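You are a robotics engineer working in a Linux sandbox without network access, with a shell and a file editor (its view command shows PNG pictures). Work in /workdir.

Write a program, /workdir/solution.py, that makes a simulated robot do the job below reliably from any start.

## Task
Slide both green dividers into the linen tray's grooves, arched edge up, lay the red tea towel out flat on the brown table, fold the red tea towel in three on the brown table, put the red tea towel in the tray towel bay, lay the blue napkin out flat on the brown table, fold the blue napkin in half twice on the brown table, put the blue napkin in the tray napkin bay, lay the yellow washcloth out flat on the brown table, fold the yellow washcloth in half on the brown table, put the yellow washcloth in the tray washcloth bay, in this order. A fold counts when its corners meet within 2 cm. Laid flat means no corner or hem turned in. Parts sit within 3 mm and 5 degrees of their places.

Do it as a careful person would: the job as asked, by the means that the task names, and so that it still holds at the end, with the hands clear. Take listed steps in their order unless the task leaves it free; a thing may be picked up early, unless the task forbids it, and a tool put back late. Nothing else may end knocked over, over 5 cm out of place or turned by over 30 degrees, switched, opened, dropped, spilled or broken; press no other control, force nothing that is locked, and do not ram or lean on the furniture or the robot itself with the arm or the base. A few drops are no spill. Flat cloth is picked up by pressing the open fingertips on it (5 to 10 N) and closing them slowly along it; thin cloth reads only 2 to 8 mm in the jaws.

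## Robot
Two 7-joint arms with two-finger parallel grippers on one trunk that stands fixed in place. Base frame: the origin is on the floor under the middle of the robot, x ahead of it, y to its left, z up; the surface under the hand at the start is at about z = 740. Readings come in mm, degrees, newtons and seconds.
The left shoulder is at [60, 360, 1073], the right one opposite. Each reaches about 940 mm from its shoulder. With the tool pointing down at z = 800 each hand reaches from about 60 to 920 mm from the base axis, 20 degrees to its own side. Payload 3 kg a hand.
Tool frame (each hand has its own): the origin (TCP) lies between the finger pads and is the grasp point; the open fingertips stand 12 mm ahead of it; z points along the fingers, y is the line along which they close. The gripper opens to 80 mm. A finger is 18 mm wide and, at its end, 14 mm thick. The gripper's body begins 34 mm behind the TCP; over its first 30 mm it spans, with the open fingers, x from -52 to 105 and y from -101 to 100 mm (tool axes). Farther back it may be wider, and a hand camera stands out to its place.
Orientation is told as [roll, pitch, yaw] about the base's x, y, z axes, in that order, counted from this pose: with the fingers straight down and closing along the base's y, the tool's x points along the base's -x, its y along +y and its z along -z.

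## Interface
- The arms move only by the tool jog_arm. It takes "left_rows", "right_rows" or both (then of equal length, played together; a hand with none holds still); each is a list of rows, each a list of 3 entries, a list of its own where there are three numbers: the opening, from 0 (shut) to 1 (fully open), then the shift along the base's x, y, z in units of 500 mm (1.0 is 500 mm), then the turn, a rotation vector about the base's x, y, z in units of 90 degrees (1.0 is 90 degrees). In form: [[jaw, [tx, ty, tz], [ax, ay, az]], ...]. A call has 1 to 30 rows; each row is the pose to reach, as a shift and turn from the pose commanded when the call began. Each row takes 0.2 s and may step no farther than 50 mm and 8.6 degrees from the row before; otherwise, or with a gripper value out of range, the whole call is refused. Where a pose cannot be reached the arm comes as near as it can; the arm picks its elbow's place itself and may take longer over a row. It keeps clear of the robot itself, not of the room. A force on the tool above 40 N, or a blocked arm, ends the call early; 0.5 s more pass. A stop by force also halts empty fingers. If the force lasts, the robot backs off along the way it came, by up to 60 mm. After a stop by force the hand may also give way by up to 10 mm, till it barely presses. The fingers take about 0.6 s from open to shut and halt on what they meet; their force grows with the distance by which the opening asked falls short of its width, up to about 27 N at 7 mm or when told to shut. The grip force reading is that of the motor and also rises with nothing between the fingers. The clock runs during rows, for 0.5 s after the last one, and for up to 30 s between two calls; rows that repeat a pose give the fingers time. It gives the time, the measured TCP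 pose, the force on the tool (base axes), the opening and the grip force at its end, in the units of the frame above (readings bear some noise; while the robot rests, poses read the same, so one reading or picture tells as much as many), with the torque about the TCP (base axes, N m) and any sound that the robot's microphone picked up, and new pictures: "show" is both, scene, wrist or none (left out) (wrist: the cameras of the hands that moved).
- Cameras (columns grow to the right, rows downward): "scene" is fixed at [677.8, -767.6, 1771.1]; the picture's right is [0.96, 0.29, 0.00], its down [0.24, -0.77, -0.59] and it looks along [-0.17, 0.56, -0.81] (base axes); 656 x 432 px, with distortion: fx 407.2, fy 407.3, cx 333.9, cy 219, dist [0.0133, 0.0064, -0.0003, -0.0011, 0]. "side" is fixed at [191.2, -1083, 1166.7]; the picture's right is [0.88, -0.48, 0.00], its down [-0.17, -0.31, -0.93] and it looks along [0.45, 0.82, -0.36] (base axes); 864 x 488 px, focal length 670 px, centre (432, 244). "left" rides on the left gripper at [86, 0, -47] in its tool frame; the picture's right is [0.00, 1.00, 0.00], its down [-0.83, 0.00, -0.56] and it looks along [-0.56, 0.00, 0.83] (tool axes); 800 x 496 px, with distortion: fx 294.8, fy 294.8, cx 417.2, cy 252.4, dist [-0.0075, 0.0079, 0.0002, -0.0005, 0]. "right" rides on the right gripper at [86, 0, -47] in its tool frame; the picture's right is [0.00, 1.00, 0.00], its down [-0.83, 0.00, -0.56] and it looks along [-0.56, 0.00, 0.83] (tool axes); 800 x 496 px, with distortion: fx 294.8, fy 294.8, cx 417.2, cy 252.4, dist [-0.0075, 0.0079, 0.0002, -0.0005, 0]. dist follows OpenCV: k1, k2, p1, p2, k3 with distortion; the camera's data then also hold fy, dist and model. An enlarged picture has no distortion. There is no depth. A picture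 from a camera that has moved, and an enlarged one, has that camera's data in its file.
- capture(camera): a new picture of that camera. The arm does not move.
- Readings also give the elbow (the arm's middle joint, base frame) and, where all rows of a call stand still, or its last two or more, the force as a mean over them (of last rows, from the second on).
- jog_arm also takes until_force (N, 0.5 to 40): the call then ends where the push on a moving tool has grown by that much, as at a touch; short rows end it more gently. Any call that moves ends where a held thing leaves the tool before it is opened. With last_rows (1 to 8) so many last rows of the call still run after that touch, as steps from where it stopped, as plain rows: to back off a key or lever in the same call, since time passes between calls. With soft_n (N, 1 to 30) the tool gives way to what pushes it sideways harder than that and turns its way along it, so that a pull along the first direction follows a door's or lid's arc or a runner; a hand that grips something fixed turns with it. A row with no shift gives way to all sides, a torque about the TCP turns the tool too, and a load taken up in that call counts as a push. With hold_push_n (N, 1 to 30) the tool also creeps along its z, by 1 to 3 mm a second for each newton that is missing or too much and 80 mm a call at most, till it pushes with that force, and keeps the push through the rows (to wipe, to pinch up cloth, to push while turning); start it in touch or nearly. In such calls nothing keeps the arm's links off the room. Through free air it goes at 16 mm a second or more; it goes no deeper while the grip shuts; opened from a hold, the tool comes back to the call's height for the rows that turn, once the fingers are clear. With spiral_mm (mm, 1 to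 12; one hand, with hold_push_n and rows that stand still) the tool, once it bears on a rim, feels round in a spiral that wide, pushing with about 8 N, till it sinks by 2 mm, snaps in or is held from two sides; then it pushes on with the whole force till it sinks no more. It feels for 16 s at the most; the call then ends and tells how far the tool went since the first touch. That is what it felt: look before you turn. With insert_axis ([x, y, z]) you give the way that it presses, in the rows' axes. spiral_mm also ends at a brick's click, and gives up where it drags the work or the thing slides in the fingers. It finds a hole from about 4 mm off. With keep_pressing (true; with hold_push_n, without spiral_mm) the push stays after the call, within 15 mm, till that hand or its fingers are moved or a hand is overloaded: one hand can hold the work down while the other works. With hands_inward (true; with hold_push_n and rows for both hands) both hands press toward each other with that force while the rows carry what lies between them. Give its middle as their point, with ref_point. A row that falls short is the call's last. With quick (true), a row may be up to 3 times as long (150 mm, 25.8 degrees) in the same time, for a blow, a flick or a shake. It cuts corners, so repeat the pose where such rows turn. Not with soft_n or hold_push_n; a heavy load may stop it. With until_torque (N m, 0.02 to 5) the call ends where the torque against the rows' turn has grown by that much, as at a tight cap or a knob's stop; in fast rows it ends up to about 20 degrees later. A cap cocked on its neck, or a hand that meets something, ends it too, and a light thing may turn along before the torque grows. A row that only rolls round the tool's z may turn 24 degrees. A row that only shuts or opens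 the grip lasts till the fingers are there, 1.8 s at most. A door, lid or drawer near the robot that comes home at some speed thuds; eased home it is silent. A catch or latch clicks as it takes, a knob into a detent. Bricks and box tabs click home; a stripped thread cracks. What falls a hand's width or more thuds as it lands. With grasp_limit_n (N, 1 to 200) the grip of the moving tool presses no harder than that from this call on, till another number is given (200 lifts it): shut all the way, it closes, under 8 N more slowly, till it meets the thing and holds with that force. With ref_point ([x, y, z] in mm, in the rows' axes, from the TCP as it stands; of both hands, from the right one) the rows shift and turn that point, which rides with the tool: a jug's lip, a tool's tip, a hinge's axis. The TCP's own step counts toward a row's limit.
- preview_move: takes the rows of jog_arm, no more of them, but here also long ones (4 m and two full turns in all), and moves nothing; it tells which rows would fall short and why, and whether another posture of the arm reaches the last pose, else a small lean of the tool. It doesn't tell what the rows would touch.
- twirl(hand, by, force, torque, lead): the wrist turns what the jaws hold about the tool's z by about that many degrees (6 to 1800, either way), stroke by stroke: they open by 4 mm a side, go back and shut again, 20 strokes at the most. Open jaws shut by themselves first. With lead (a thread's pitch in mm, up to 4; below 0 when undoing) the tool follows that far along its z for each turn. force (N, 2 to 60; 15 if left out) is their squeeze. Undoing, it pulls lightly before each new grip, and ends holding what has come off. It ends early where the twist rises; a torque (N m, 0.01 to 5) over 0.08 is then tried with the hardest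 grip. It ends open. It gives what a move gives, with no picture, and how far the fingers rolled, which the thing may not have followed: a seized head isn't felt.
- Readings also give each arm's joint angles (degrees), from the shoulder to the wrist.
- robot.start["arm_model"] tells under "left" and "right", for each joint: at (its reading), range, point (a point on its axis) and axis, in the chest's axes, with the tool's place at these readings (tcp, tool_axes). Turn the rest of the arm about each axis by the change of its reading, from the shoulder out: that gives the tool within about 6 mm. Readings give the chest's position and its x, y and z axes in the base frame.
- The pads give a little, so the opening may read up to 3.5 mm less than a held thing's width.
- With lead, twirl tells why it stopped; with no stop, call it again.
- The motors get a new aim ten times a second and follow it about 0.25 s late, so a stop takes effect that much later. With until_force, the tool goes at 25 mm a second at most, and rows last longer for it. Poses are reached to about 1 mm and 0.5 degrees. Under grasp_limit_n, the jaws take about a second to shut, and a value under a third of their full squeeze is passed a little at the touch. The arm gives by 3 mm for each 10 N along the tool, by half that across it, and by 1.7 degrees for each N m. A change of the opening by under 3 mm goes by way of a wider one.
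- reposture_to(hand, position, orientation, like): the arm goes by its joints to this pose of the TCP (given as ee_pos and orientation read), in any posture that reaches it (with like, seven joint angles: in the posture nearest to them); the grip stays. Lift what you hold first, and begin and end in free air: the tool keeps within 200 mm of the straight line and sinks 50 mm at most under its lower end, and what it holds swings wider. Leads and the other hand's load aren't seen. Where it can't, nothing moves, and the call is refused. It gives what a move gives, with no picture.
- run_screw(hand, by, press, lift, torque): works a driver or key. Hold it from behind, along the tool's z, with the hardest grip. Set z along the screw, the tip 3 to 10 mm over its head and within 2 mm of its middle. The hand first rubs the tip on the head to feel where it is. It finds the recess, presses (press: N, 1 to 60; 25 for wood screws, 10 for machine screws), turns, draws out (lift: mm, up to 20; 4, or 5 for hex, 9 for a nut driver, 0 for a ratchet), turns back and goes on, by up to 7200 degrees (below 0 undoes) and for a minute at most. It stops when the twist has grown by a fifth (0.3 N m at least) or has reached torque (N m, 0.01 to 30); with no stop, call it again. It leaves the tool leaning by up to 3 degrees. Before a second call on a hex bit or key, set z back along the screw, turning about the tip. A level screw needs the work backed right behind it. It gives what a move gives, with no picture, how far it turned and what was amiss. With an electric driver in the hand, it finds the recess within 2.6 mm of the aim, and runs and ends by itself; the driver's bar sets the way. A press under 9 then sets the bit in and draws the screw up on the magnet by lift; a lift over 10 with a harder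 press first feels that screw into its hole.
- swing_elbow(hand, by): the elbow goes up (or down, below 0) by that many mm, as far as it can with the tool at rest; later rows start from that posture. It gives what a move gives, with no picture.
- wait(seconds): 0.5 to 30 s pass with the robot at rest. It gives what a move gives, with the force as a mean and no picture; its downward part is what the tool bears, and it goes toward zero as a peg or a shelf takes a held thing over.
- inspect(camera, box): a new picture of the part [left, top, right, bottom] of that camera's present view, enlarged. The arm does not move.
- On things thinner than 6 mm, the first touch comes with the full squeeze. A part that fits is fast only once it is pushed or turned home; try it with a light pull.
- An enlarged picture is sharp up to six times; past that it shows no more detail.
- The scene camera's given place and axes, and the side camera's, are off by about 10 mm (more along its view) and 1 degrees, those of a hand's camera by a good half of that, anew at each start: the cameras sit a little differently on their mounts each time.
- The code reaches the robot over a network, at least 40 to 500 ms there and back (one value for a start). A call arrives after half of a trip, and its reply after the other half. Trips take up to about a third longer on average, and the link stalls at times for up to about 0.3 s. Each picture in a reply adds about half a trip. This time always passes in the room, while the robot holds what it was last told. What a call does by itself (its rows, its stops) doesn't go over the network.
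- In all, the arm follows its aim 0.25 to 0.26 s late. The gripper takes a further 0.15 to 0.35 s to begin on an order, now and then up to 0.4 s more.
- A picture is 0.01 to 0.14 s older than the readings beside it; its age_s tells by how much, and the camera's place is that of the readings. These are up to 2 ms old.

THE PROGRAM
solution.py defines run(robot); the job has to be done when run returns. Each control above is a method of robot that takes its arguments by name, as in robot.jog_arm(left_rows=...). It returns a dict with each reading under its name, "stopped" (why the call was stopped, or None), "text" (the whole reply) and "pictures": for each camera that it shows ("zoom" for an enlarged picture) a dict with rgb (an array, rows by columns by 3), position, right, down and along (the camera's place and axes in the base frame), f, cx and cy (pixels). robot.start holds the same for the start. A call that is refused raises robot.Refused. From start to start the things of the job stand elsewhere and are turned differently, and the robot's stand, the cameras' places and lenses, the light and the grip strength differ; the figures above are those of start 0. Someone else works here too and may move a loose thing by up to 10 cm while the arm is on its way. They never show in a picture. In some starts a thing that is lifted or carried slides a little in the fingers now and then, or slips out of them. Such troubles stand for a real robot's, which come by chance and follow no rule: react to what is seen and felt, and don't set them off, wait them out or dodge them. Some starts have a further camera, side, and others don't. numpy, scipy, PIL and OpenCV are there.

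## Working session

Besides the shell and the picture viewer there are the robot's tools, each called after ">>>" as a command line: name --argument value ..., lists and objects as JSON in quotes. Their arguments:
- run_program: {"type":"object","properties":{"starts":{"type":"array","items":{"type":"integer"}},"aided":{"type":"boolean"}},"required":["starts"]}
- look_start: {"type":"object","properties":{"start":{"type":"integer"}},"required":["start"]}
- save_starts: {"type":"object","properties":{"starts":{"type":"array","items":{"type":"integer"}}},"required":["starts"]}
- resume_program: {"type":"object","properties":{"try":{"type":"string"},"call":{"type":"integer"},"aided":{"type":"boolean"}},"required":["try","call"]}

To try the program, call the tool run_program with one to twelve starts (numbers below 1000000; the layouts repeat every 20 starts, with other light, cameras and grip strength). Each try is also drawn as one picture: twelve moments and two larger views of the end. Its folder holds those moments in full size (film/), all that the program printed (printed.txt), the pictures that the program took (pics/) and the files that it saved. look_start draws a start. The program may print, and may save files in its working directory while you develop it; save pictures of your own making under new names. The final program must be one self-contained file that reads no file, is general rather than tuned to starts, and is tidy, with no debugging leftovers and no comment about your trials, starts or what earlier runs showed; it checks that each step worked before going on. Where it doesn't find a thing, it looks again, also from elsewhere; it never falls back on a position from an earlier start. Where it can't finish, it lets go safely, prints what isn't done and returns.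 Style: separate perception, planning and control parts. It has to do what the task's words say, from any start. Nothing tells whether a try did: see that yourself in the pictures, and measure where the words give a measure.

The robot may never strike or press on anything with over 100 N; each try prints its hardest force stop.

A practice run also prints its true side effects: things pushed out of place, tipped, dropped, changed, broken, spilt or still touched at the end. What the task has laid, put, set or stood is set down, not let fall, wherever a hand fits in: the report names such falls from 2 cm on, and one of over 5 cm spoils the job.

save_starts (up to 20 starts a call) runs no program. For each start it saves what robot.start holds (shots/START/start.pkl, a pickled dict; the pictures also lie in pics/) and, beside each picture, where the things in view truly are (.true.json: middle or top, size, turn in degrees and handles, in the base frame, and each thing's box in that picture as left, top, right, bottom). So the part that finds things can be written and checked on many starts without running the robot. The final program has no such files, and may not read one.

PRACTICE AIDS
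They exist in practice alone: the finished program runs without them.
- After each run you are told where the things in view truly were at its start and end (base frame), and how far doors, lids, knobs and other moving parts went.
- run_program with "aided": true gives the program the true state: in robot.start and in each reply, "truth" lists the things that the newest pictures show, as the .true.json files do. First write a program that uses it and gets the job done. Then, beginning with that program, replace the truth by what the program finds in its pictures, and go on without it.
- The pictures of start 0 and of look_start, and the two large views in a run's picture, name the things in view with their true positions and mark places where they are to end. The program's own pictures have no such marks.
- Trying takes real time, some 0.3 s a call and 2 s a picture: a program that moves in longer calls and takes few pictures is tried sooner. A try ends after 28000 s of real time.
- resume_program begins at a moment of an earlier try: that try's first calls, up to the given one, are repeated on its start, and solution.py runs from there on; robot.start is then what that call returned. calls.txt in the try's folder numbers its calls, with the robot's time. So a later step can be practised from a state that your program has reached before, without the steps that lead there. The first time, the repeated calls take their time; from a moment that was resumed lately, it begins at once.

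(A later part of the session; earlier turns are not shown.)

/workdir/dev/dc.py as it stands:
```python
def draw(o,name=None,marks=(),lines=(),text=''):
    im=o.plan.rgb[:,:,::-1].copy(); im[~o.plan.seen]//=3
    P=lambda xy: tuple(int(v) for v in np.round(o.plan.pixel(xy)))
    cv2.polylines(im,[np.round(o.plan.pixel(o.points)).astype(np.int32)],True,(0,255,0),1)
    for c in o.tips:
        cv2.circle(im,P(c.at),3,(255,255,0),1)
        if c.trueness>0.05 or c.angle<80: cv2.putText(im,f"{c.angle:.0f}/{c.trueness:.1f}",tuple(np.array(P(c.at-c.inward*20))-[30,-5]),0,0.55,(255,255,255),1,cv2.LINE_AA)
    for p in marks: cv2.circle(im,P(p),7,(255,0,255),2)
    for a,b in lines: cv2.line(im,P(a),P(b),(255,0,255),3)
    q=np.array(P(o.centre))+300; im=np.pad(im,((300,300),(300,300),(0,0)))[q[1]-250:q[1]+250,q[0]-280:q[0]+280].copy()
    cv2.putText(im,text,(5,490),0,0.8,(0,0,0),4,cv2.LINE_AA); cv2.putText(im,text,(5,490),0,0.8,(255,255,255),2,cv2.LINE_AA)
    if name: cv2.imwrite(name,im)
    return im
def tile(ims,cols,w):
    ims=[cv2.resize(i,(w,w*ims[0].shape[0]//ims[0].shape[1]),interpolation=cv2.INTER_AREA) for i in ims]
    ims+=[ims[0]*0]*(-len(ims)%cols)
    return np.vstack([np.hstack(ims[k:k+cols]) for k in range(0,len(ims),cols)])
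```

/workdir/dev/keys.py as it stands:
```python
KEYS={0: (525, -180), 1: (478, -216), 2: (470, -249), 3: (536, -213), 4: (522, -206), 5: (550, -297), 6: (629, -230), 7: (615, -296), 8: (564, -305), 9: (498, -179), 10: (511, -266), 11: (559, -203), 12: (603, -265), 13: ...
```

```bash
cd /workdir && ls && ls src dev && wc -l src/*.py && cat dev/build.sh
```

```text
__pycache__
dev
pics
runs
shots
solution.py
src
start0
v
dev:
build.sh
cal2.py
cal_test.py
col.py
dbg2.py
dc.py
debug.py
dry.py
dv.py
e.sh
e1.py
e2.py
e3.py
e4.py
e5.py
e6.py
ev.sh
keys.py
lib0.py
lib1.py
mont.py
mounts.pkl
per1.py
sheet.py
summ.py
t.py
x1.py
x2.py
x3.py
x4.py

src:
a_base.py
b_camera.py
c_rigid.py
d_cloth.py
e_plan.py
f_cloth_plan.py
g_arms.py
h_scene.py
i_dividers.py
j_cloth.py
k_linen.py
z_job.py
  107 src/a_base.py
  141 src/b_camera.py
  211 src/c_rigid.py
  109 src/d_cloth.py
  170 src/e_plan.py
  256 src/f_cloth_plan.py
  155 src/g_arms.py
   73 src/h_scene.py
  187 src/i_dividers.py
  274 src/j_cloth.py
   84 src/k_linen.py
    7 src/z_job.py
 1774 total
#!/bin/bash
# build.sh [experiment file]: dev build with logging
cd /workdir; cat src/*.py dev/keys.py dev/debug.py dev/dc.py dev/dbg2.py $@ > solution.py; python3 -m py_compile solution.py && python3 -m pyflakes solution.py 2>/dev/null | head -20
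```

```bash
cd /workdir && cat src/a_base.py src/b_camera.py src/d_cloth.py
```

```text
"""Fits the linen tray's two dividers, then spreads, folds and stows three cloths.

Lengths are in mm, angles in degrees, places in the robot's base frame. The parts:
geometry, perception (pictures to poses and outlines), planning (poses and outlines to
grasps and paths), control (the arms) and the job that ties them together.
"""
import itertools
import math
from collections import namedtuple

import cv2
import numpy as np
from scipy import ndimage
from scipy.optimize import least_squares
from scipy.spatial.transform import Rotation

# The robot.
HANDS = ("left", "right")
SHOULDER = {"left": (60.0, 360.0, 1073.0), "right": (60.0, -360.0, 1073.0)}
ARM_LENGTH, ARM_FOLDED = 719.0, 228.0  # shoulder to wrist, at the most and at the least
WRIST_BACK, WRIST_ASIDE = 207.0, 88.0  # the wrist, from the TCP
FINGERTIP = 12.3                       # ahead of the TCP
FULL_OPENING = 80.0
CAMERA_AT = np.array([86.0, 0.0, -47.0])
CAMERA_ALONG = np.array([-0.559, 0.0, 0.829])
NOMINAL_TABLE = 740.0

# The tray and its dividers.
TRAY_LENGTH, TRAY_WIDTH = 580.0, 313.0
TRAY_RIM, TRAY_FLOOR = 45.0, 8.0       # above the table
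GROOVE_AT, RIB_OUTSIDE = 98.0, 12.4    # from the tray's middle, from the groove's middle
BAY_PITCH = 191.5
DIVIDER_THICK, DIVIDER_LENGTH, DIVIDER_HEIGHT = 10.0, 292.0, 52.0
ARCH_RUN, ARCH_RISE = 36.0, 15.0
REST_LENGTH, REST_WIDTH = 180.0, 80.0

# The cloths, in the order of their bays. A fold turns over the hem that lies farthest along a
# way, by a share of the cloth's extent, and leaves the cloth so long along x and y.
Fold = namedtuple("Fold", "way share lifts layers extent")
Cloth = namedtuple("Cloth", "name colour length width thick folds")
TOWEL = Cloth("red tea towel", "red", 420.0, 262.0, 1.3,
              (Fold((1, 0), 0.66, 1, 2, (280, 262)), Fold((-1, 0), 1, 1, 3, (140, 262))))
NAPKIN = Cloth("blue napkin", "blue", 292.0, 292.0, 0.9,
               (Fold((1, 0), 1, 1, 2, (146, 292)), Fold((0, 1), 1, 2, 4, (146, 146))))
WASHCLOTH = Cloth("yellow washcloth", "yellow", 260.0, 260.0, 3.1, (Fold((1, 0), 1, 1, 2, (130, 260)),))
CLOTHS = (TOWEL, NAPKIN, WASHCLOTH)


class Unfinished(Exception):
    """A step could not be brought to its end."""


# ======================================================================================
# Geometry
# ======================================================================================

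UP = np.array([0.0, 0.0, 1.0])
Pose = namedtuple("Pose", "at axes")


def vec(*values):
    return np.array(values, float)


def size(v):
    return float(np.linalg.norm(v))


def unit(v):
    return np.asarray(v, float) / max(size(v), 1e-9)


def lifted(xy, z):
    """The point or points with these x and y at height z."""
    xy = np.asarray(xy, float)[..., :2]
    return np.concatenate([xy, np.full(xy.shape[:-1] + (1,), float(z))], axis=-1)


def heading(v):
    return math.degrees(math.atan2(v[1], v[0]))


def toward(angle):
    return vec(math.cos(math.radians(angle)), math.sin(math.radians(angle)))


def left_of(v):
    return vec(-v[1], v[0])


def cross2(a, b):
    return a[..., 0] * b[..., 1] - a[..., 1] * b[..., 0]


def turn(axis, angle):
    return Rotation.from_rotvec(unit(axis) * math.radians(angle)).as_matrix()


def angle_of(rotation):
    return math.degrees(Rotation.from_matrix(rotation).magnitude())


def tool(yaw=0.0, pitch=0.0, roll=0.0):
    """The tool's axes for an orientation as the robot tells it."""
    return (Rotation.from_euler("xyz", [roll, pitch, yaw], degrees=True).as_matrix()
            @ np.diag([-1.0, 1.0, -1.0]))


# ======================================================================================
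# Perception: cameras
# ======================================================================================

class View:
    """A hand camera's picture with its geometry, corrected by the camera's mount error."""

    def __init__(self, picture, mount=np.zeros(6)):
        self.rgb = picture["rgb"]
        u, _, vt = np.linalg.svd(
            np.column_stack([picture["right"], picture["down"], picture["along"]]))
        self.at = np.array(picture["position"], float) + u @ vt @ mount[:3]
        self.axes = u @ vt @ Rotation.from_rotvec(mount[3:]).as_matrix()
        self.matrix = np.array([[picture["f"], 0, picture["cx"]],
                                [0, picture.get("fy", picture["f"]), picture["cy"]],
                                [0, 0, 1]], float)
        self.dist = np.array(picture.get("dist", np.zeros(5)), float)

    def slopes(self, points):
        """Where points lie on the image plane at unit distance."""
        local = (np.asarray(points, float) - self.at) @ self.axes
        return local[..., :2] / np.maximum(local[..., 2:], 1e-3)

    def slopes_of_pixels(self, pixels):
        pixels = np.asarray(pixels, float).reshape(-1, 1, 2)
        return cv2.undistortPoints(pixels, self.matrix, self.dist).reshape(-1, 2)

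    def pixels(self, slopes):
        x, y = np.moveaxis(np.clip(slopes, -2.5, 2.5), -1, 0)
        k1, k2, p1, p2, k3 = self.dist
        r2 = x * x + y * y
        gain = 1 + r2 * (k1 + r2 * (k2 + r2 * k3))
        bent = np.stack([x * gain + 2 * p1 * x * y + p2 * (r2 + 2 * x * x),
                         y * gain + 2 * p2 * x * y + p1 * (r2 + 2 * y * y)], -1)
        return bent * np.diag(self.matrix)[:2] + self.matrix[:2, 2]

    def sees(self, slopes):
        """True where the picture shows the room: within its frame and off the open fingers."""
        pixels = self.pixels(slopes)
        framed = ((pixels > 2) & (pixels < vec(*self.rgb.shape[1::-1]) - 3)).all(-1)
        fingers = (slopes[..., 1] > 0.25) & (abs(slopes[..., 0]) > 0.3) | (slopes[..., 1] > 0.7)
        return framed & ~fingers

    def rays(self, slopes):
        return lifted(slopes, 1) @ self.axes.T

    def on_level(self, slopes, z):
        """Where the rays through image points meet the level z."""
        rays = self.rays(slopes)
        return self.at[:2] + rays[..., :2] * (z - self.at[2]) / np.minimum(rays[..., 2:], -0.05)

    def colours(self, points):
        """The colours at a 2-D array of points, and where they are valid."""
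        slopes = self.slopes(points)
        pixels = self.pixels(slopes).astype(np.float32)
        rgb = cv2.remap(self.rgb, pixels[..., 0], pixels[..., 1], cv2.INTER_CUBIC)
        return rgb, self.sees(slopes)


class Plan:
    """A view redrawn as a map of one level; rows run along x and columns along y."""

    def __init__(self, view, centre, half, z, cell=1.0):
        self.origin, self.cell = np.asarray(centre, float)[:2] - half, cell
        steps = cell * np.arange(int(2 * half / cell))
        self.xy = self.origin + np.stack(np.meshgrid(steps, steps, indexing="ij"), -1)
        self.rgb, self.seen = view.colours(lifted(self.xy, z))

    def place(self, pixels):
        return self.origin + self.cell * np.asarray(pixels, float)[..., ::-1]

    def pixel(self, xy):
        return ((np.asarray(xy, float) - self.origin) / self.cell)[..., ::-1]


def morph(mask, operation, radius):
    disk = cv2.getStructuringElement(cv2.MORPH_ELLIPSE, (2 * radius + 1,) * 2)
    return cv2.morphologyEx(mask.astype(np.uint8), operation, disk) > 0


def contours(mask):
    found = cv2.findContours(mask.astype(np.uint8), cv2.RETR_EXTERNAL, cv2.CHAIN_APPROX_NONE)[0]
    return [contour[:, 0] for contour in found]


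def match_features(views, centre):
    """Rows of (view, other view, image point, other image point) that show the same spot."""
    sift = cv2.SIFT_create(1500, contrastThreshold=0.008)
    features = []
    for view in views:
        plan = Plan(view, centre, 420, NOMINAL_TABLE + 5)
        spots, marks = sift.detectAndCompute(cv2.cvtColor(plan.rgb, cv2.COLOR_RGB2GRAY),
                                             morph(plan.seen, cv2.MORPH_ERODE, 8).astype(np.uint8))
        xy = plan.place(np.reshape([spot.pt for spot in spots], (-1, 2)))
        features.append((xy, marks, view.slopes(lifted(xy, NOMINAL_TABLE + 5))))
    rows = []
    for (i, a), (j, b) in itertools.combinations(enumerate(features), 2):
        if min(len(a[0]), len(b[0])) < 2:
            continue
        near = np.linalg.norm(a[0][:, None] - b[0][None], axis=2) < 45
        for pair in cv2.BFMatcher().knnMatch(a[1], b[1], k=2, mask=near.astype(np.uint8)):
            if len(pair) == 2 and pair[0].distance < min(260, 0.7 * pair[1].distance):
                rows.append((i, j, *a[2][pair[0].queryIdx], *b[2][pair[0].trainIdx]))
    return np.reshape(rows, (-1, 6))


def calibrate(pictures, centre):
    """The mount error under which one camera's rays meet best, and the heights they meet at."""
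    views = [View(picture) for picture in pictures]
    matches = match_features(views, centre)
    if len(matches) < 40:
        return None, None
    i, j = matches[:, :2].astype(int).T
    axes, places = np.array([v.axes for v in views]), np.array([v.at for v in views])

    def meet(mount):
        at = places + axes @ mount[:3]
        turned = axes @ Rotation.from_rotvec(mount[3:]).as_matrix()
        a = np.einsum("nij,nj->ni", turned[i], lifted(matches[:, 2:4], 1))
        b = np.einsum("nij,nj->ni", turned[j], lifted(matches[:, 4:6], 1))
        normal, base = np.cross(a, b), at[j] - at[i]
        sine = np.linalg.norm(normal, axis=1)
        depth = (np.cross(base, b) * normal).sum(1) / sine ** 2
        return (base * normal).sum(1) / sine, at[i, 2] + a[:, 2] * depth, sine

    usual = vec(5, 5, 10, 0.01, 0.01, 0.01)
    mount = np.zeros(6)
    for scale in (4, 1.5, 0.5):
        mount = least_squares(lambda m: np.r_[meet(m)[0], 0.5 * m / usual], mount,
                              loss="cauchy", f_scale=scale, x_scale=usual).x
    gaps, heights, sine = meet(mount)
    return mount, heights[(abs(gaps) < 1) & (sine > 0.2)]


def table_height(heights):
    """The level near the nominal one at which most matched spots lie."""
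    levels = NOMINAL_TABLE + np.arange(-25, 25, 0.5)
    level = levels[np.argmax((abs(heights[:, None] - levels) < 2).sum(0))]
    return float(np.median(heights[abs(heights - level) < 3]))


# ======================================================================================
# Perception: cloths
# ======================================================================================

Tip = namedtuple("Tip", "at index arms inward angle trueness")


def cloth_tones(plan, area):
    """For each colour, where a map shows it for sure and where it may, judged against the table."""
    rgb = cv2.GaussianBlur(plan.rgb.astype(np.float32), (0, 0), 0.8)
    tone = np.log(rgb + 4)
    sample = tone[area][::7]
    warm, sandy = sample[:, 0] - sample[:, 1], sample[:, 1] - sample[:, 2]
    brown = ((warm > 0.08) & (warm < 0.5) & (sandy > 0.08) & (sandy < 0.55)
             & (abs(warm - sandy) < 0.2) & (sample[:, 1] < 5.1))
    tone -= np.median(sample[brown] if brown.sum() > 200 else sample, axis=0)
    u, v, light = tone[..., 0] - tone[..., 1], tone[..., 1] - tone[..., 2], tone.mean(-1)
    glaring = (rgb[..., 1] > 232) & (rgb.max(-1) > 246)
    sure = {"red": (u - v > 0.42) & (u > 0.25) & (light > -0.7),
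            "blue": (u + v < -1.1) & (v < -0.45) & (light > -1),
            "yellow": (v - u > 0.55) & (u > -0.42) & (light > -0.3)
            | glaring & (rgb[..., 0] > 246) & (rgb[..., 2] < 200)}
    likely = {"red": (u - v > 0.24) & (light > -0.55) | glaring
              | (light > 0.5) & (v - u < 0.15) & (u + v > -0.75),
              "blue": (u + v < -0.8) & (v < -0.35) | glaring & (rgb[..., 2] > rgb[..., 0]),
              "yellow": (v - u > 0.3) & (u > -0.45) & (light > -0.1)
              | (v - u > 0.6) & (u > -0.3) & (light > -0.9)
              | (glaring | (light > 0.6) & (u < -0.08)) & (rgb[..., 2] <= rgb[..., 0])}
    return {colour: morph(mask & area, cv2.MORPH_OPEN, 2) for colour, mask in sure.items()}, likely


def cloth_mask(plan, colour, area):
    """The region of a map that the cloth of this colour covers, or None."""
    area = area & plan.seen
    if area.sum() < 5000:
        return None
    sure, likely = cloth_tones(plan, area)
    if not sure[colour].any():
        return None
    distance = {name: ndimage.distance_transform_edt(~mask) for name, mask in sure.items() if mask.any()}
    nearest = distance[colour] < np.min(list(distance.values()), axis=0) + 3
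    mask = likely[colour] & area & nearest & (distance[colour] < (42 if colour == "red" else 120))
    mask = morph(ndimage.binary_fill_holes(morph(mask, cv2.MORPH_CLOSE, 2)), cv2.MORPH_OPEN, 1)
    labels, count = ndimage.label(mask)
    mask = labels == 1 + np.argmax(np.bincount(labels[sure[colour]], minlength=count + 2)[1:])
    return mask if mask.sum() > 3000 else None


def fit_line(points):
    """A point on the best line, its direction from first to last, and the scatter about it."""
    middle = points.mean(0)
    _, spread, ways = np.linalg.svd(points - middle, full_matrices=False)
    return middle, ways[0] * np.sign(ways[0] @ (points[-1] - points[0])), spread[1] / math.sqrt(len(points))


def bell(value, width):
    return math.exp(-0.5 * (value / width) ** 2)


class Outline:
    """A cloth's border on the table, counter-clockwise with a point every millimetre."""

    def __init__(self, plan, mask):
        self.plan, self.mask = plan, mask
        self.area, self.centre = float(mask.sum()), plan.xy[mask].mean(0)
        self.cut_off = (mask & ~ndimage.binary_erosion(plan.seen, iterations=3)).sum() > 20
        loop = ndimage.gaussian_filter1d(plan.place(max(contours(mask), key=len)), 1.5, axis=0, mode="wrap")
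        loop = loop if cross2(loop, np.roll(loop, -1, 0)).sum() > 0 else loop[::-1]
        loop = np.vstack([loop, loop[:1]])
        run = np.r_[0, np.cumsum(np.linalg.norm(np.diff(loop, axis=0), axis=1))]
        self.points = np.column_stack([np.interp(np.arange(run[-1]), run, values) for values in loop.T])
        before = self.points - np.roll(self.points, 16, 0)
        after = np.roll(self.points, -16, 0) - self.points
        bend = np.degrees(np.arctan2(cross2(before, after), (before * after).sum(1)))
        peaks = (bend > 30) & (bend >= ndimage.maximum_filter1d(bend, 31, mode="wrap"))
        self.tips = [self.tip(index) for index in np.flatnonzero(peaks)]

    def arc(self, first, last):
        """The border's points from one index on to another."""
        count = len(self.points)
        return self.points[(first + np.arange((last - first) % count + 1)) % count]

    def tip(self, index):
        """A bend of the border, with how much it looks like one of the cloth's own corners."""
        (a, back, rough_a), (b, on, rough_b) = (fit_line(self.arc(index - 36, index - 5)[::-1]),
                                                fit_line(self.arc(index + 5, index + 36)))
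        angle, at = math.degrees(math.acos(np.clip(back @ on, -1, 1))), self.points[index]
        meet = a + back * cross2(b - a, on) / cross2(back, on) if 12 < angle < 168 else at
        blunt = np.linalg.norm(self.arc(index - 8, index + 8) - meet, axis=1).min()
        trueness = (bell(angle - 89, 12) * bell(max(blunt - 2, 0), 2.5)
                    * bell(max(rough_a, rough_b, 0.45) - 0.45, 0.8))
        inward = unit(back + on) if angle < 120 else unit(left_of(on - back))
        return Tip(meet if blunt < 4 else at, index, (back, on), inward, angle, trueness)

    def covers(self, xy):
        """True for those places that lie on the cloth."""
        column, row = np.moveaxis(np.clip(np.round(self.plan.pixel(xy)).astype(int), 0, len(self.mask) - 1), -1, 0)
        return self.mask[row, column]

    def box(self):
        """The corners of the smallest rectangle round the cloth."""
        return cv2.boxPoints(cv2.minAreaRect(self.points.astype(np.float32))).astype(float)

    def corners(self):
        """The border's outermost points toward the four corners of its box, counter-clockwise."""
        box = self.box()
        ways = [unit(box[k] - box[k - 1]) + unit(box[k] - box[(k + 1) % 4]) for k in range(4)]
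        return sorted((self.tip(int(np.argmax(self.points @ way))) for way in ways), key=lambda tip: tip.index)
```

```bash
cd /workdir && cat src/f_cloth_plan.py src/g_arms.py
```

```text
# ======================================================================================
# Planning: where to pinch a cloth
# ======================================================================================

# A pinch: where the inner pad stands on the cloth, and the way from the hem into the cloth.
Pinch = namedtuple("Pinch", "at inward")
# A way to open a cloth; for each pinch, the belief that it takes one of the cloth's corners.
Move = namedtuple("Move", "score kind pinches beliefs")
# What the last move left: where the pinched spots were let go, with those beliefs.
Laid = namedtuple("Laid", "kind spots beliefs")
BITE = 30.0


def diagonal(cloth):
    return math.hypot(cloth.length, cloth.width)


def coverage(outline, cloth):
    return outline.area / (cloth.length * cloth.width)


def footing(outline, pinch):
    """The share of the inner fingertip that would stand on the cloth."""
    grid = np.array(list(itertools.product((1, 6, 11), (-7, -3, 0, 3, 7))))
    return outline.covers(pinch.at + grid @ np.array([pinch.inward, left_of(pinch.inward)])).mean()


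def tip_pinch(outline, tip, deeper=0):
    """A pinch that closes along the middle line of a tip."""
    for bite in BITE + deeper + np.arange(2, 50, 4):
        pinch = Pinch(tip.at + bite * tip.inward, tip.inward)
        if footing(outline, pinch) > 0.9:
            break
    return pinch


def hem_pinch(outline, tip, sense, along, start=11, deeper=0):
    """A pinch across a hem that leaves a tip counter-clockwise (1) or clockwise (-1)."""
    for run, slant in sorted(itertools.product(range(start, start + 50, 4), (0, 25, 50)),
                             key=lambda option: option[0] + option[1] / 2):
        inward = toward(heading(along) + sense * (90 - slant))
        border = outline.points[(tip.index + sense * run) % len(outline.points)]
        pinch = Pinch(border + (BITE + deeper) * inward, inward)
        if footing(outline, pinch) > 0.85:
            break
    return pinch


def end_pinches(outline, a, b, deeper=0):
    """Pinches at both ends of the hem that runs counter-clockwise from one tip to another."""
    along = unit(b.at - a.at)
    return hem_pinch(outline, a, 1, along, deeper=deeper), hem_pinch(outline, b, -1, -along, deeper=deeper)


def middle_pinch(outline, a, b):
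    """A pinch across the border, halfway between two neighbouring corners."""
    arc, inward = outline.arc(a.index, b.index), left_of(unit(b.at - a.at))
    middle = arc[abs((arc - (a.at + b.at) / 2) @ left_of(inward)) < 12]
    return Pinch(middle.mean(0) + BITE * inward, inward)


def heap_pinch(outline, inward, allowed=True):
    """A pinch near the middle of a heap, with both fingers on it if there is room."""
    depth = ndimage.distance_transform_edt(outline.mask) * allowed
    spots = outline.plan.xy[depth >= min(25, depth.max())]
    return Pinch(spots[np.argmin(np.linalg.norm(spots - outline.centre, axis=1))] + 15 * inward, inward)


def side_toward(outline, way):
    """The outline's four corners, with those of the side that lies farthest along a way in the middle."""
    corners = outline.corners()
    k = max(range(4), key=lambda k: (corners[k - 1].at + corners[k].at) @ way)
    return [corners[(k + n) % 4] for n in (-2, -1, 0, 1)]


def hunches(outline, laid):
    """For each tip, the belief that it is a corner which comes from how the cloth was laid down."""
    beliefs = np.zeros(len(outline.tips))
    if laid and outline.tips:
        places = np.array([tip.at for tip in outline.tips])
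        gaps = np.linalg.norm(places[:, None] - laid.spots, axis=2)
        # What hung lowest is a corner, and lies farthest from where the hands let go.
        hung = gaps[:, 0] if laid.kind == "trail" else places[:, 0]
        beliefs[np.argmax(hung)] = 0.55
        for spot, belief, gap in zip(laid.spots, laid.beliefs, gaps.T):
            outermost = np.where(gap < 75, (places - spot) @ unit(spot - outline.centre), -99)
            if gap.min() < 75:
                beliefs[np.argmax(outermost)] = 0.8 * belief
    return beliefs


def hem_moves(outline, cloth, laid, deeper):
    """Spreads by two tips that one of the cloth's own hems seems to join."""
    nearly_flat = coverage(outline, cloth) > 0.8
    for (a, hunch_a), (b, hunch_b) in itertools.permutations(zip(outline.tips, hunches(outline, laid)), 2):
        arc, span, way = outline.arc(a.index, b.index), size(b.at - a.at), unit(b.at - a.at)
        if not 170 < span < 1.06 * cloth.length or len(arc) > 1.5 * span:
            continue
        beliefs = (max(a.trueness * bell(1 - a.arms[1] @ way, 0.1), hunch_a),
                   max(b.trueness * bell(1 + b.arms[0] @ way, 0.1), hunch_b))
        straight = bell(np.quantile(abs(cross2(way, arc - a.at)), 0.75), 0.05 * span)
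        sharp = min(1.0, (180 - max(a.angle, b.angle)) / 70)
        whole = max(bell(span / side - 0.99, 0.07) for side in (cloth.length, cloth.width))
        score = straight * sharp * (0.1 + 0.9 * max(beliefs)) * (0.3 + 0.3 * min(beliefs) + 0.4 * whole)
        if span > 1.15 * cloth.width:
            score *= 0 if nearly_flat else 0.6
        if laid and len(laid.spots) == 2 and all(min(size(tip.at - spot) for spot in laid.spots) < 75 for tip in (a, b)):
            score *= 0.7 if nearly_flat else 0
        yield Move(score * (0.75 + 0.25 * abs(way[1])), "hem", end_pinches(outline, a, b, deeper), beliefs)


def straight_run(outline, tip, sense):
    """How far the border keeps its direction from a tip on."""
    points = outline.points[(tip.index + sense * np.arange(160)) % len(outline.points)]
    return int(np.argmax(np.r_[abs(cross2(tip.arms[sense > 0], points - tip.at)) > 10, True]))


def slant_moves(outline, cloth, laid, deeper):
    """A spread by both ends of a drawn-out cloth; a square's off its diagonal, to part its corners."""
    if not laid or laid.kind != "trail" or len(outline.tips) < 2:
        return
    ends = max(itertools.combinations(zip(outline.tips, hunches(outline, laid)), 2),
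               key=lambda pair: size(pair[0][0].at - pair[1][0].at))
    (a, hunch_a), (b, hunch_b) = sorted(ends, key=lambda end: -end[0].angle if end[0].angle < 105 else 0)[::-1]
    if size(a.at - b.at) < 0.68 * diagonal(cloth):
        return
    second, belief = tip_pinch(outline, b, deeper), max(b.trueness, hunch_b)
    if cloth.length == cloth.width:
        sense = max((-1, 1), key=lambda s: straight_run(outline, b, s) * abs(cross2(unit(a.at - b.at), b.arms[s > 0])))
        start = int(np.clip(straight_run(outline, b, sense) - 20, 55, 110))
        second, belief = hem_pinch(outline, b, sense, b.arms[sense > 0], start, deeper), 0
    yield Move(0.33, "slant", (tip_pinch(outline, a, deeper), second), (max(a.trueness, hunch_a), belief))


def trail_moves(outline, cloth, laid, deeper):
    """Draws by one tip, best a corner that stands far out."""
    for tip, hunch in zip(outline.tips, hunches(outline, laid)):
        belief = max(tip.trueness, hunch)
        score = 0.08 + 0.07 * belief + 0.04 * size(tip.at - outline.centre) / 200
        yield Move(score / (3 if coverage(outline, cloth) > 0.8 else 1), "trail",
                   (tip_pinch(outline, tip, deeper),), (belief,))
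    yield Move(0.02, "trail", (heap_pinch(outline, vec(1, 0)),), (0,))


def opening_moves(outline, cloth, laid, tried, deeper):
    """All ways to open a cloth further, the best first; what was tried on a like shape counts less."""
    def worth(move):
        middle = np.mean([pinch.at for pinch in move.pinches], axis=0)
        return move.score * 0.5 ** sum(
            kind == move.kind and size(spot - middle) < 35 and abs(area / outline.area - 1) < 0.12
            for kind, spot, area in tried)

    return sorted((move for moves in (hem_moves, slant_moves, trail_moves)
                   for move in moves(outline, cloth, laid, deeper) if move.score > 0.01), key=worth, reverse=True)


# ======================================================================================
# Planning: the hands' poses and paths for cloth
# ======================================================================================

Grip = namedtuple("Grip", "pinch yaw pose")


def tip_pose(xy, z, axes):
    """The tool pose that has the fingertips at this place."""
    return Pose(lifted(xy, z) - FINGERTIP * axes[:, 2], axes)


def tipped(way, angle):
    """The turn that leans a gripper's body toward a level direction."""
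    return turn(lifted(left_of(way), 0), angle)


def leaning(hand, pose, most=50):
    """The pose with the fingers slanted from or toward the shoulder as far as reach demands."""
    axis = np.cross(lifted(pose.at - SHOULDER[hand], 0), UP) * np.sign(stretch(hand, pose) - ARM_LENGTH / 2)
    for angle in range(0, most + 1, 2):
        leant = Pose(pose.at, turn(axis, angle) @ pose.axes)
        if ARM_FOLDED < stretch(hand, leant) < ARM_LENGTH - 15:
            break
    return leant


def plan_grip(hand, pinch, z, outward=None):
    """How a hand can make a pinch at height z, with its camera outward if that is given; or None."""
    options = []
    for yaw, lean in itertools.product(heading(pinch.inward) + vec(90, -90), (0, 4, -4, 8, -8, 16, -16)):
        pose = tip_pose(pinch.at, z + 7 * abs(math.sin(math.radians(lean))),
                        turn(lifted(pinch.inward, 0), lean) @ tool(yaw))
        if feasible(hand, pose) and reach_margin(hand, pose) > 14:
            cost = abs(lean) / 8 + abs(twist(hand, pose)) / 200
            options.append((cost + (0 if outward is None else 4 * toward(yaw) @ outward), Grip(pinch, yaw, pose)))
    return min(options, key=lambda option: option[0])[1] if options else None


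def plan_single(pinch, z):
    """The grip of the hand that reaches a pinch better, by that hand's name; or None."""
    grips = {hand: plan_grip(hand, pinch, z) for hand in HANDS}
    hand = max(filter(grips.get, HANDS), key=lambda hand: reach_margin(hand, grips[hand].pose), default=None)
    return hand and {hand: grips[hand]}


def body_extent(yaw, way):
    """How far an upright gripper's body reaches from its fingers in this direction."""
    ahead = toward(yaw) @ way
    return max(52 * ahead, -105 * ahead) + 101 * abs(cross2(toward(yaw), way))


def plan_pairs(pinches, z):
    """The ways to share two pinches between the hands, those that need the least swing first."""
    options = []
    for left, right in (pinches, pinches[::-1]):
        way = unit(left.at - right.at)
        grips = {"left": plan_grip("left", left, z, way), "right": plan_grip("right", right, z, -way)}
        if way[1] > -0.25 and all(grips.values()) and size(left.at - right.at) > 20 + (
                body_extent(grips["left"].yaw, -way) + body_extent(grips["right"].yaw, way)):
            options.append((-way[1], grips))
    return [grips for _, grips in sorted(options, key=lambda option: option[0])]


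def pair_steps(grips, middle, z, span, bearing=90.0, tilt=0.0):
    """Both hands' poses with their line, right to left, at this bearing and the fingers tilted ahead."""
    swing = bearing - heading(grips["left"].pinch.at - grips["right"].pinch.at)
    slant = tipped(toward(bearing + 90), tilt)
    return {hand: tip_pose(middle + sign * span / 2 * toward(bearing), z, slant @ tool(grips[hand].yaw + swing))
            for hand, sign in zip(HANDS, (1, -1))}


def in_step(*stages):
    """Paths for the hands from a list of poses that they are to pass together."""
    return {hand: [stage[hand] for stage in stages] for hand in stages[0]}


def fold_arc(start, end, z, end_z):
    """Fingertip places along an arch that carries a hem over and comes in low, the flap stretched."""
    for share, height in ((0.02, 0.08), (0.12, 0.22), (0.3, 0.32), (0.5, 0.32), (0.72, 0.2), (0.9, 0.05), (1, 0)):
        yield start + share * (end - start), z + share * (end_z - z) + height * size(end - start)


def fold_targets(grips, corners, share):
    """Where each pinch is to land so that the hem, laid out flat, meets its place."""
    before, a, b, after = (tip.at for tip in corners)
    a_to, b_to = a + share * (before - a), b + share * (after - b)
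    along, along_to = unit(b - a), unit(b_to - a_to)
    return {hand: (a_to + b_to) / 2 + (grip.pinch.at - (a + b) / 2) @ along * along_to - BITE * left_of(along_to)
            for hand, grip in grips.items()}


def closing_pose(grip, opening, height):
    """The pose with the inner pad in its place and the outer finger tipped down beside a stack."""
    inward = lifted(grip.pinch.inward, 0)
    slant = tipped(-grip.pinch.inward, math.degrees(math.asin(height / (max(opening, 18) + 14))))
    pad = grip.pose.at + FINGERTIP * grip.pose.axes[:, 2]
    axes = slant @ grip.pose.axes
    return Pose(pad - slant @ inward * opening / 2 - FINGERTIP * axes[:, 2], axes)

# ======================================================================================
# Control: the arms
# ======================================================================================

Step = namedtuple("Step", "at axes opening", defaults=(None, None, None))
FLYING_Z = NOMINAL_TABLE + 140


def between(a, b, share):
    change = Rotation.from_matrix(b.axes @ a.axes.T).as_rotvec()
    return Pose(a.at + share * (b.at - a.at),
                Rotation.from_rotvec(share * change).as_matrix() @ a.axes)


def raised(pose, by):
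    return Pose(pose.at + by * UP, pose.axes)


class Arms:
    """Moves the hands through poses in the base frame and takes their pictures."""

    def __init__(self, robot):
        self.robot, self.reading = robot, robot.start
        self.aim = {hand: self.pose(hand) for hand in HANDS}
        self.opening = {hand: FULL_OPENING for hand in HANDS}
        self.mount = {hand: np.zeros(6) for hand in HANDS}

    def pose(self, hand):
        roll, pitch, yaw = self.reading[hand + "_orientation"]
        return Pose(vec(*self.reading[hand + "_ee_pos"]), tool(yaw, pitch, roll))

    def width(self, hand):
        return self.reading[hand + "_gripper_width"]

    def force(self, hand):
        return vec(*self.reading[hand + "_contact_force"])

    @staticmethod
    def blend(hand, start, goal, share):
        """The pose part of the way, turning through the wrist's range and not past its stop."""
        spin = twist(hand, goal) - twist(hand, start)
        spin += easy_yaw(hand, goal.at) - easy_yaw(hand, start.at)
        pose = between(start, Pose(goal.at, turn(UP, -spin) @ goal.axes), share)
        return within_reach(hand, Pose(pose.at, turn(UP, share * spin) @ pose.axes))

    def rows(self, paths, step):
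        """For each hand, a pose and an opening per row; the hands pass their steps together."""
        rows = {hand: [(self.aim[hand], self.opening[hand])] for hand in paths}
        for steps in zip(*paths.values()):
            legs, count = {}, 1
            for hand, (at, axes, opening) in zip(paths, (Step(*s) for s in steps)):
                start, before = rows[hand][-1]
                goal = Pose(start.at if at is None else at, start.axes if axes is None else axes)
                way = [self.blend(hand, start, goal, share) for share in np.linspace(0, 1, 21)]
                for a, b in zip(way, way[1:]):
                    count = max(count, math.ceil(20 * size(b.at - a.at) / step),
                                math.ceil(20 * angle_of(b.axes @ a.axes.T) / 8.3))
                legs[hand] = (start, goal, before if opening is None else opening)
            for hand, (start, goal, opening) in legs.items():
                for k in range(1, count + 1):
                    pose, last = self.blend(hand, start, goal, k / count), rows[hand][-1][0]
                    parts = math.ceil(size(pose.at - last.at) / 49.5)
                    rows[hand].append((pose if parts < 2 else between(last, pose, 1 / parts), opening))
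        return {hand: hand_rows[1:] for hand, hand_rows in rows.items()}

    def orders(self, rows):
        """The rows as the robot takes them: shifts and turns from the present aim."""
        return {hand + "_rows": [
            [opening / FULL_OPENING, ((pose.at - self.aim[hand].at) / 500).tolist(),
             (Rotation.from_matrix(pose.axes @ self.aim[hand].axes.T).as_rotvec(True) / 90).tolist()]
            for pose, opening in hand_rows] for hand, hand_rows in rows.items()}

    def can_move(self, paths):
        """Asks the robot whether it would get through these steps."""
        rows = {hand: r[::-math.ceil(len(r) / 30)][::-1] for hand, r in self.rows(paths, 48).items()}
        try:
            return "fall short" not in self.robot.preview_move(**self.orders(rows))["text"]
        except self.robot.Refused:
            return True

    def move(self, paths, step=48, hold=0, **options):
        """Runs each hand's list of steps; False if the robot ended the move early."""
        rows = {hand: r + r[-1:] * hold for hand, r in self.rows(paths, step).items()}
        for first in range(0, max(map(len, rows.values())), 30):
            part = {hand: r[first:first + 30] for hand, r in rows.items()}
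            orders = self.orders(part)
            for hand in rows:
                self.aim[hand], self.opening[hand] = part[hand][-1]
            self.reading = self.robot.jog_arm(**orders, **options)
            yielding = "hold_push_n" in options or "soft_n" in options
            astray = any(size(self.pose(hand).at - self.aim[hand].at) > 9 for hand in rows)
            failed = bool(self.reading["stopped"]) or astray and not yielding
            if failed:
                break
        for hand in rows:
            # Rows count from the commanded pose, which the robot does not tell: estimate it.
            self.aim[hand] = between(self.aim[hand], self.pose(hand), 1 if failed or yielding else 0.6)
        return not failed

    def fly(self, hand, pose):
        """Takes a hand through free air by its joints, so that its elbow stays up and off the wall."""
        pose, start = within_reach(hand, pose), self.robot.start
        if size(self.aim[hand].at - pose.at) < 8 and angle_of(self.aim[hand].axes @ pose.axes.T) < 3:
            return True
        if self.aim[hand].at[2] < FLYING_Z - 20:
            self.rise([hand], FLYING_Z - self.aim[hand].at[2])
        posture = upright_posture(start["arm_model"][hand], vec(*start["chest position"]), hand, pose)
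        angles = Rotation.from_matrix(pose.axes @ tool().T).as_euler("xyz", degrees=True)
        try:
            self.reading = self.robot.reposture_to(hand=hand, position=pose.at.tolist(),
                                                   orientation=angles.tolist(), like=posture.tolist())
        except self.robot.Refused:
            return False
        self.aim[hand] = self.pose(hand)
        return size(self.aim[hand].at - pose.at) < 10

    def go(self, hand, pose=None, opening=None, **options):
        return self.move({hand: [Step(*(pose or (None, None)), opening)]}, **options)

    def rise(self, hands, by, **options):
        return self.move({hand: [raised(self.aim[hand], by)] for hand in hands}, **options)

    def settle(self, hand, pose, within=0.8):
        """Repeats an order till the hand stands where it is wanted."""
        for _ in range(4):
            now = self.pose(hand)
            if size(now.at - pose.at) < within and angle_of(now.axes @ pose.axes.T) < 0.4 * within:
                break
            self.go(hand, pose, hold=1)

    def push_down(self, hand, force, rows, **options):
        """Lets the hand sink till it bears on something with this force."""
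        return self.go(hand, hold=rows, hold_push_n=force, insert_axis=[0, 0, -1], **options)

    def picture(self, hand, box=None):
        reply = (self.robot.inspect(camera=hand, box=box) if box
                 else self.robot.capture(camera=hand))
        return next(iter(reply["pictures"].values()))

    def view(self, hand, zoom=None):
        """The hand camera's present view; with zoom, the half width of a box about its middle."""
        box = None
        if zoom:
            camera = self.robot.start["pictures"][hand]
            x, y, half = camera["cx"], camera["cy"], zoom * camera["f"]
            bottom = min(y + 0.62 * half, y + 0.37 * camera["f"])
            box = [int(x - half), max(int(bottom - 1.24 * half), 0), int(x + half), int(bottom)]
        return View(self.picture(hand, box), self.mount[hand])

    def view_from(self, hand, pose, zoom=None):
        self.fly(hand, pose)
        self.go(hand, pose, FULL_OPENING, hold=1)
        return self.view(hand, zoom)
```

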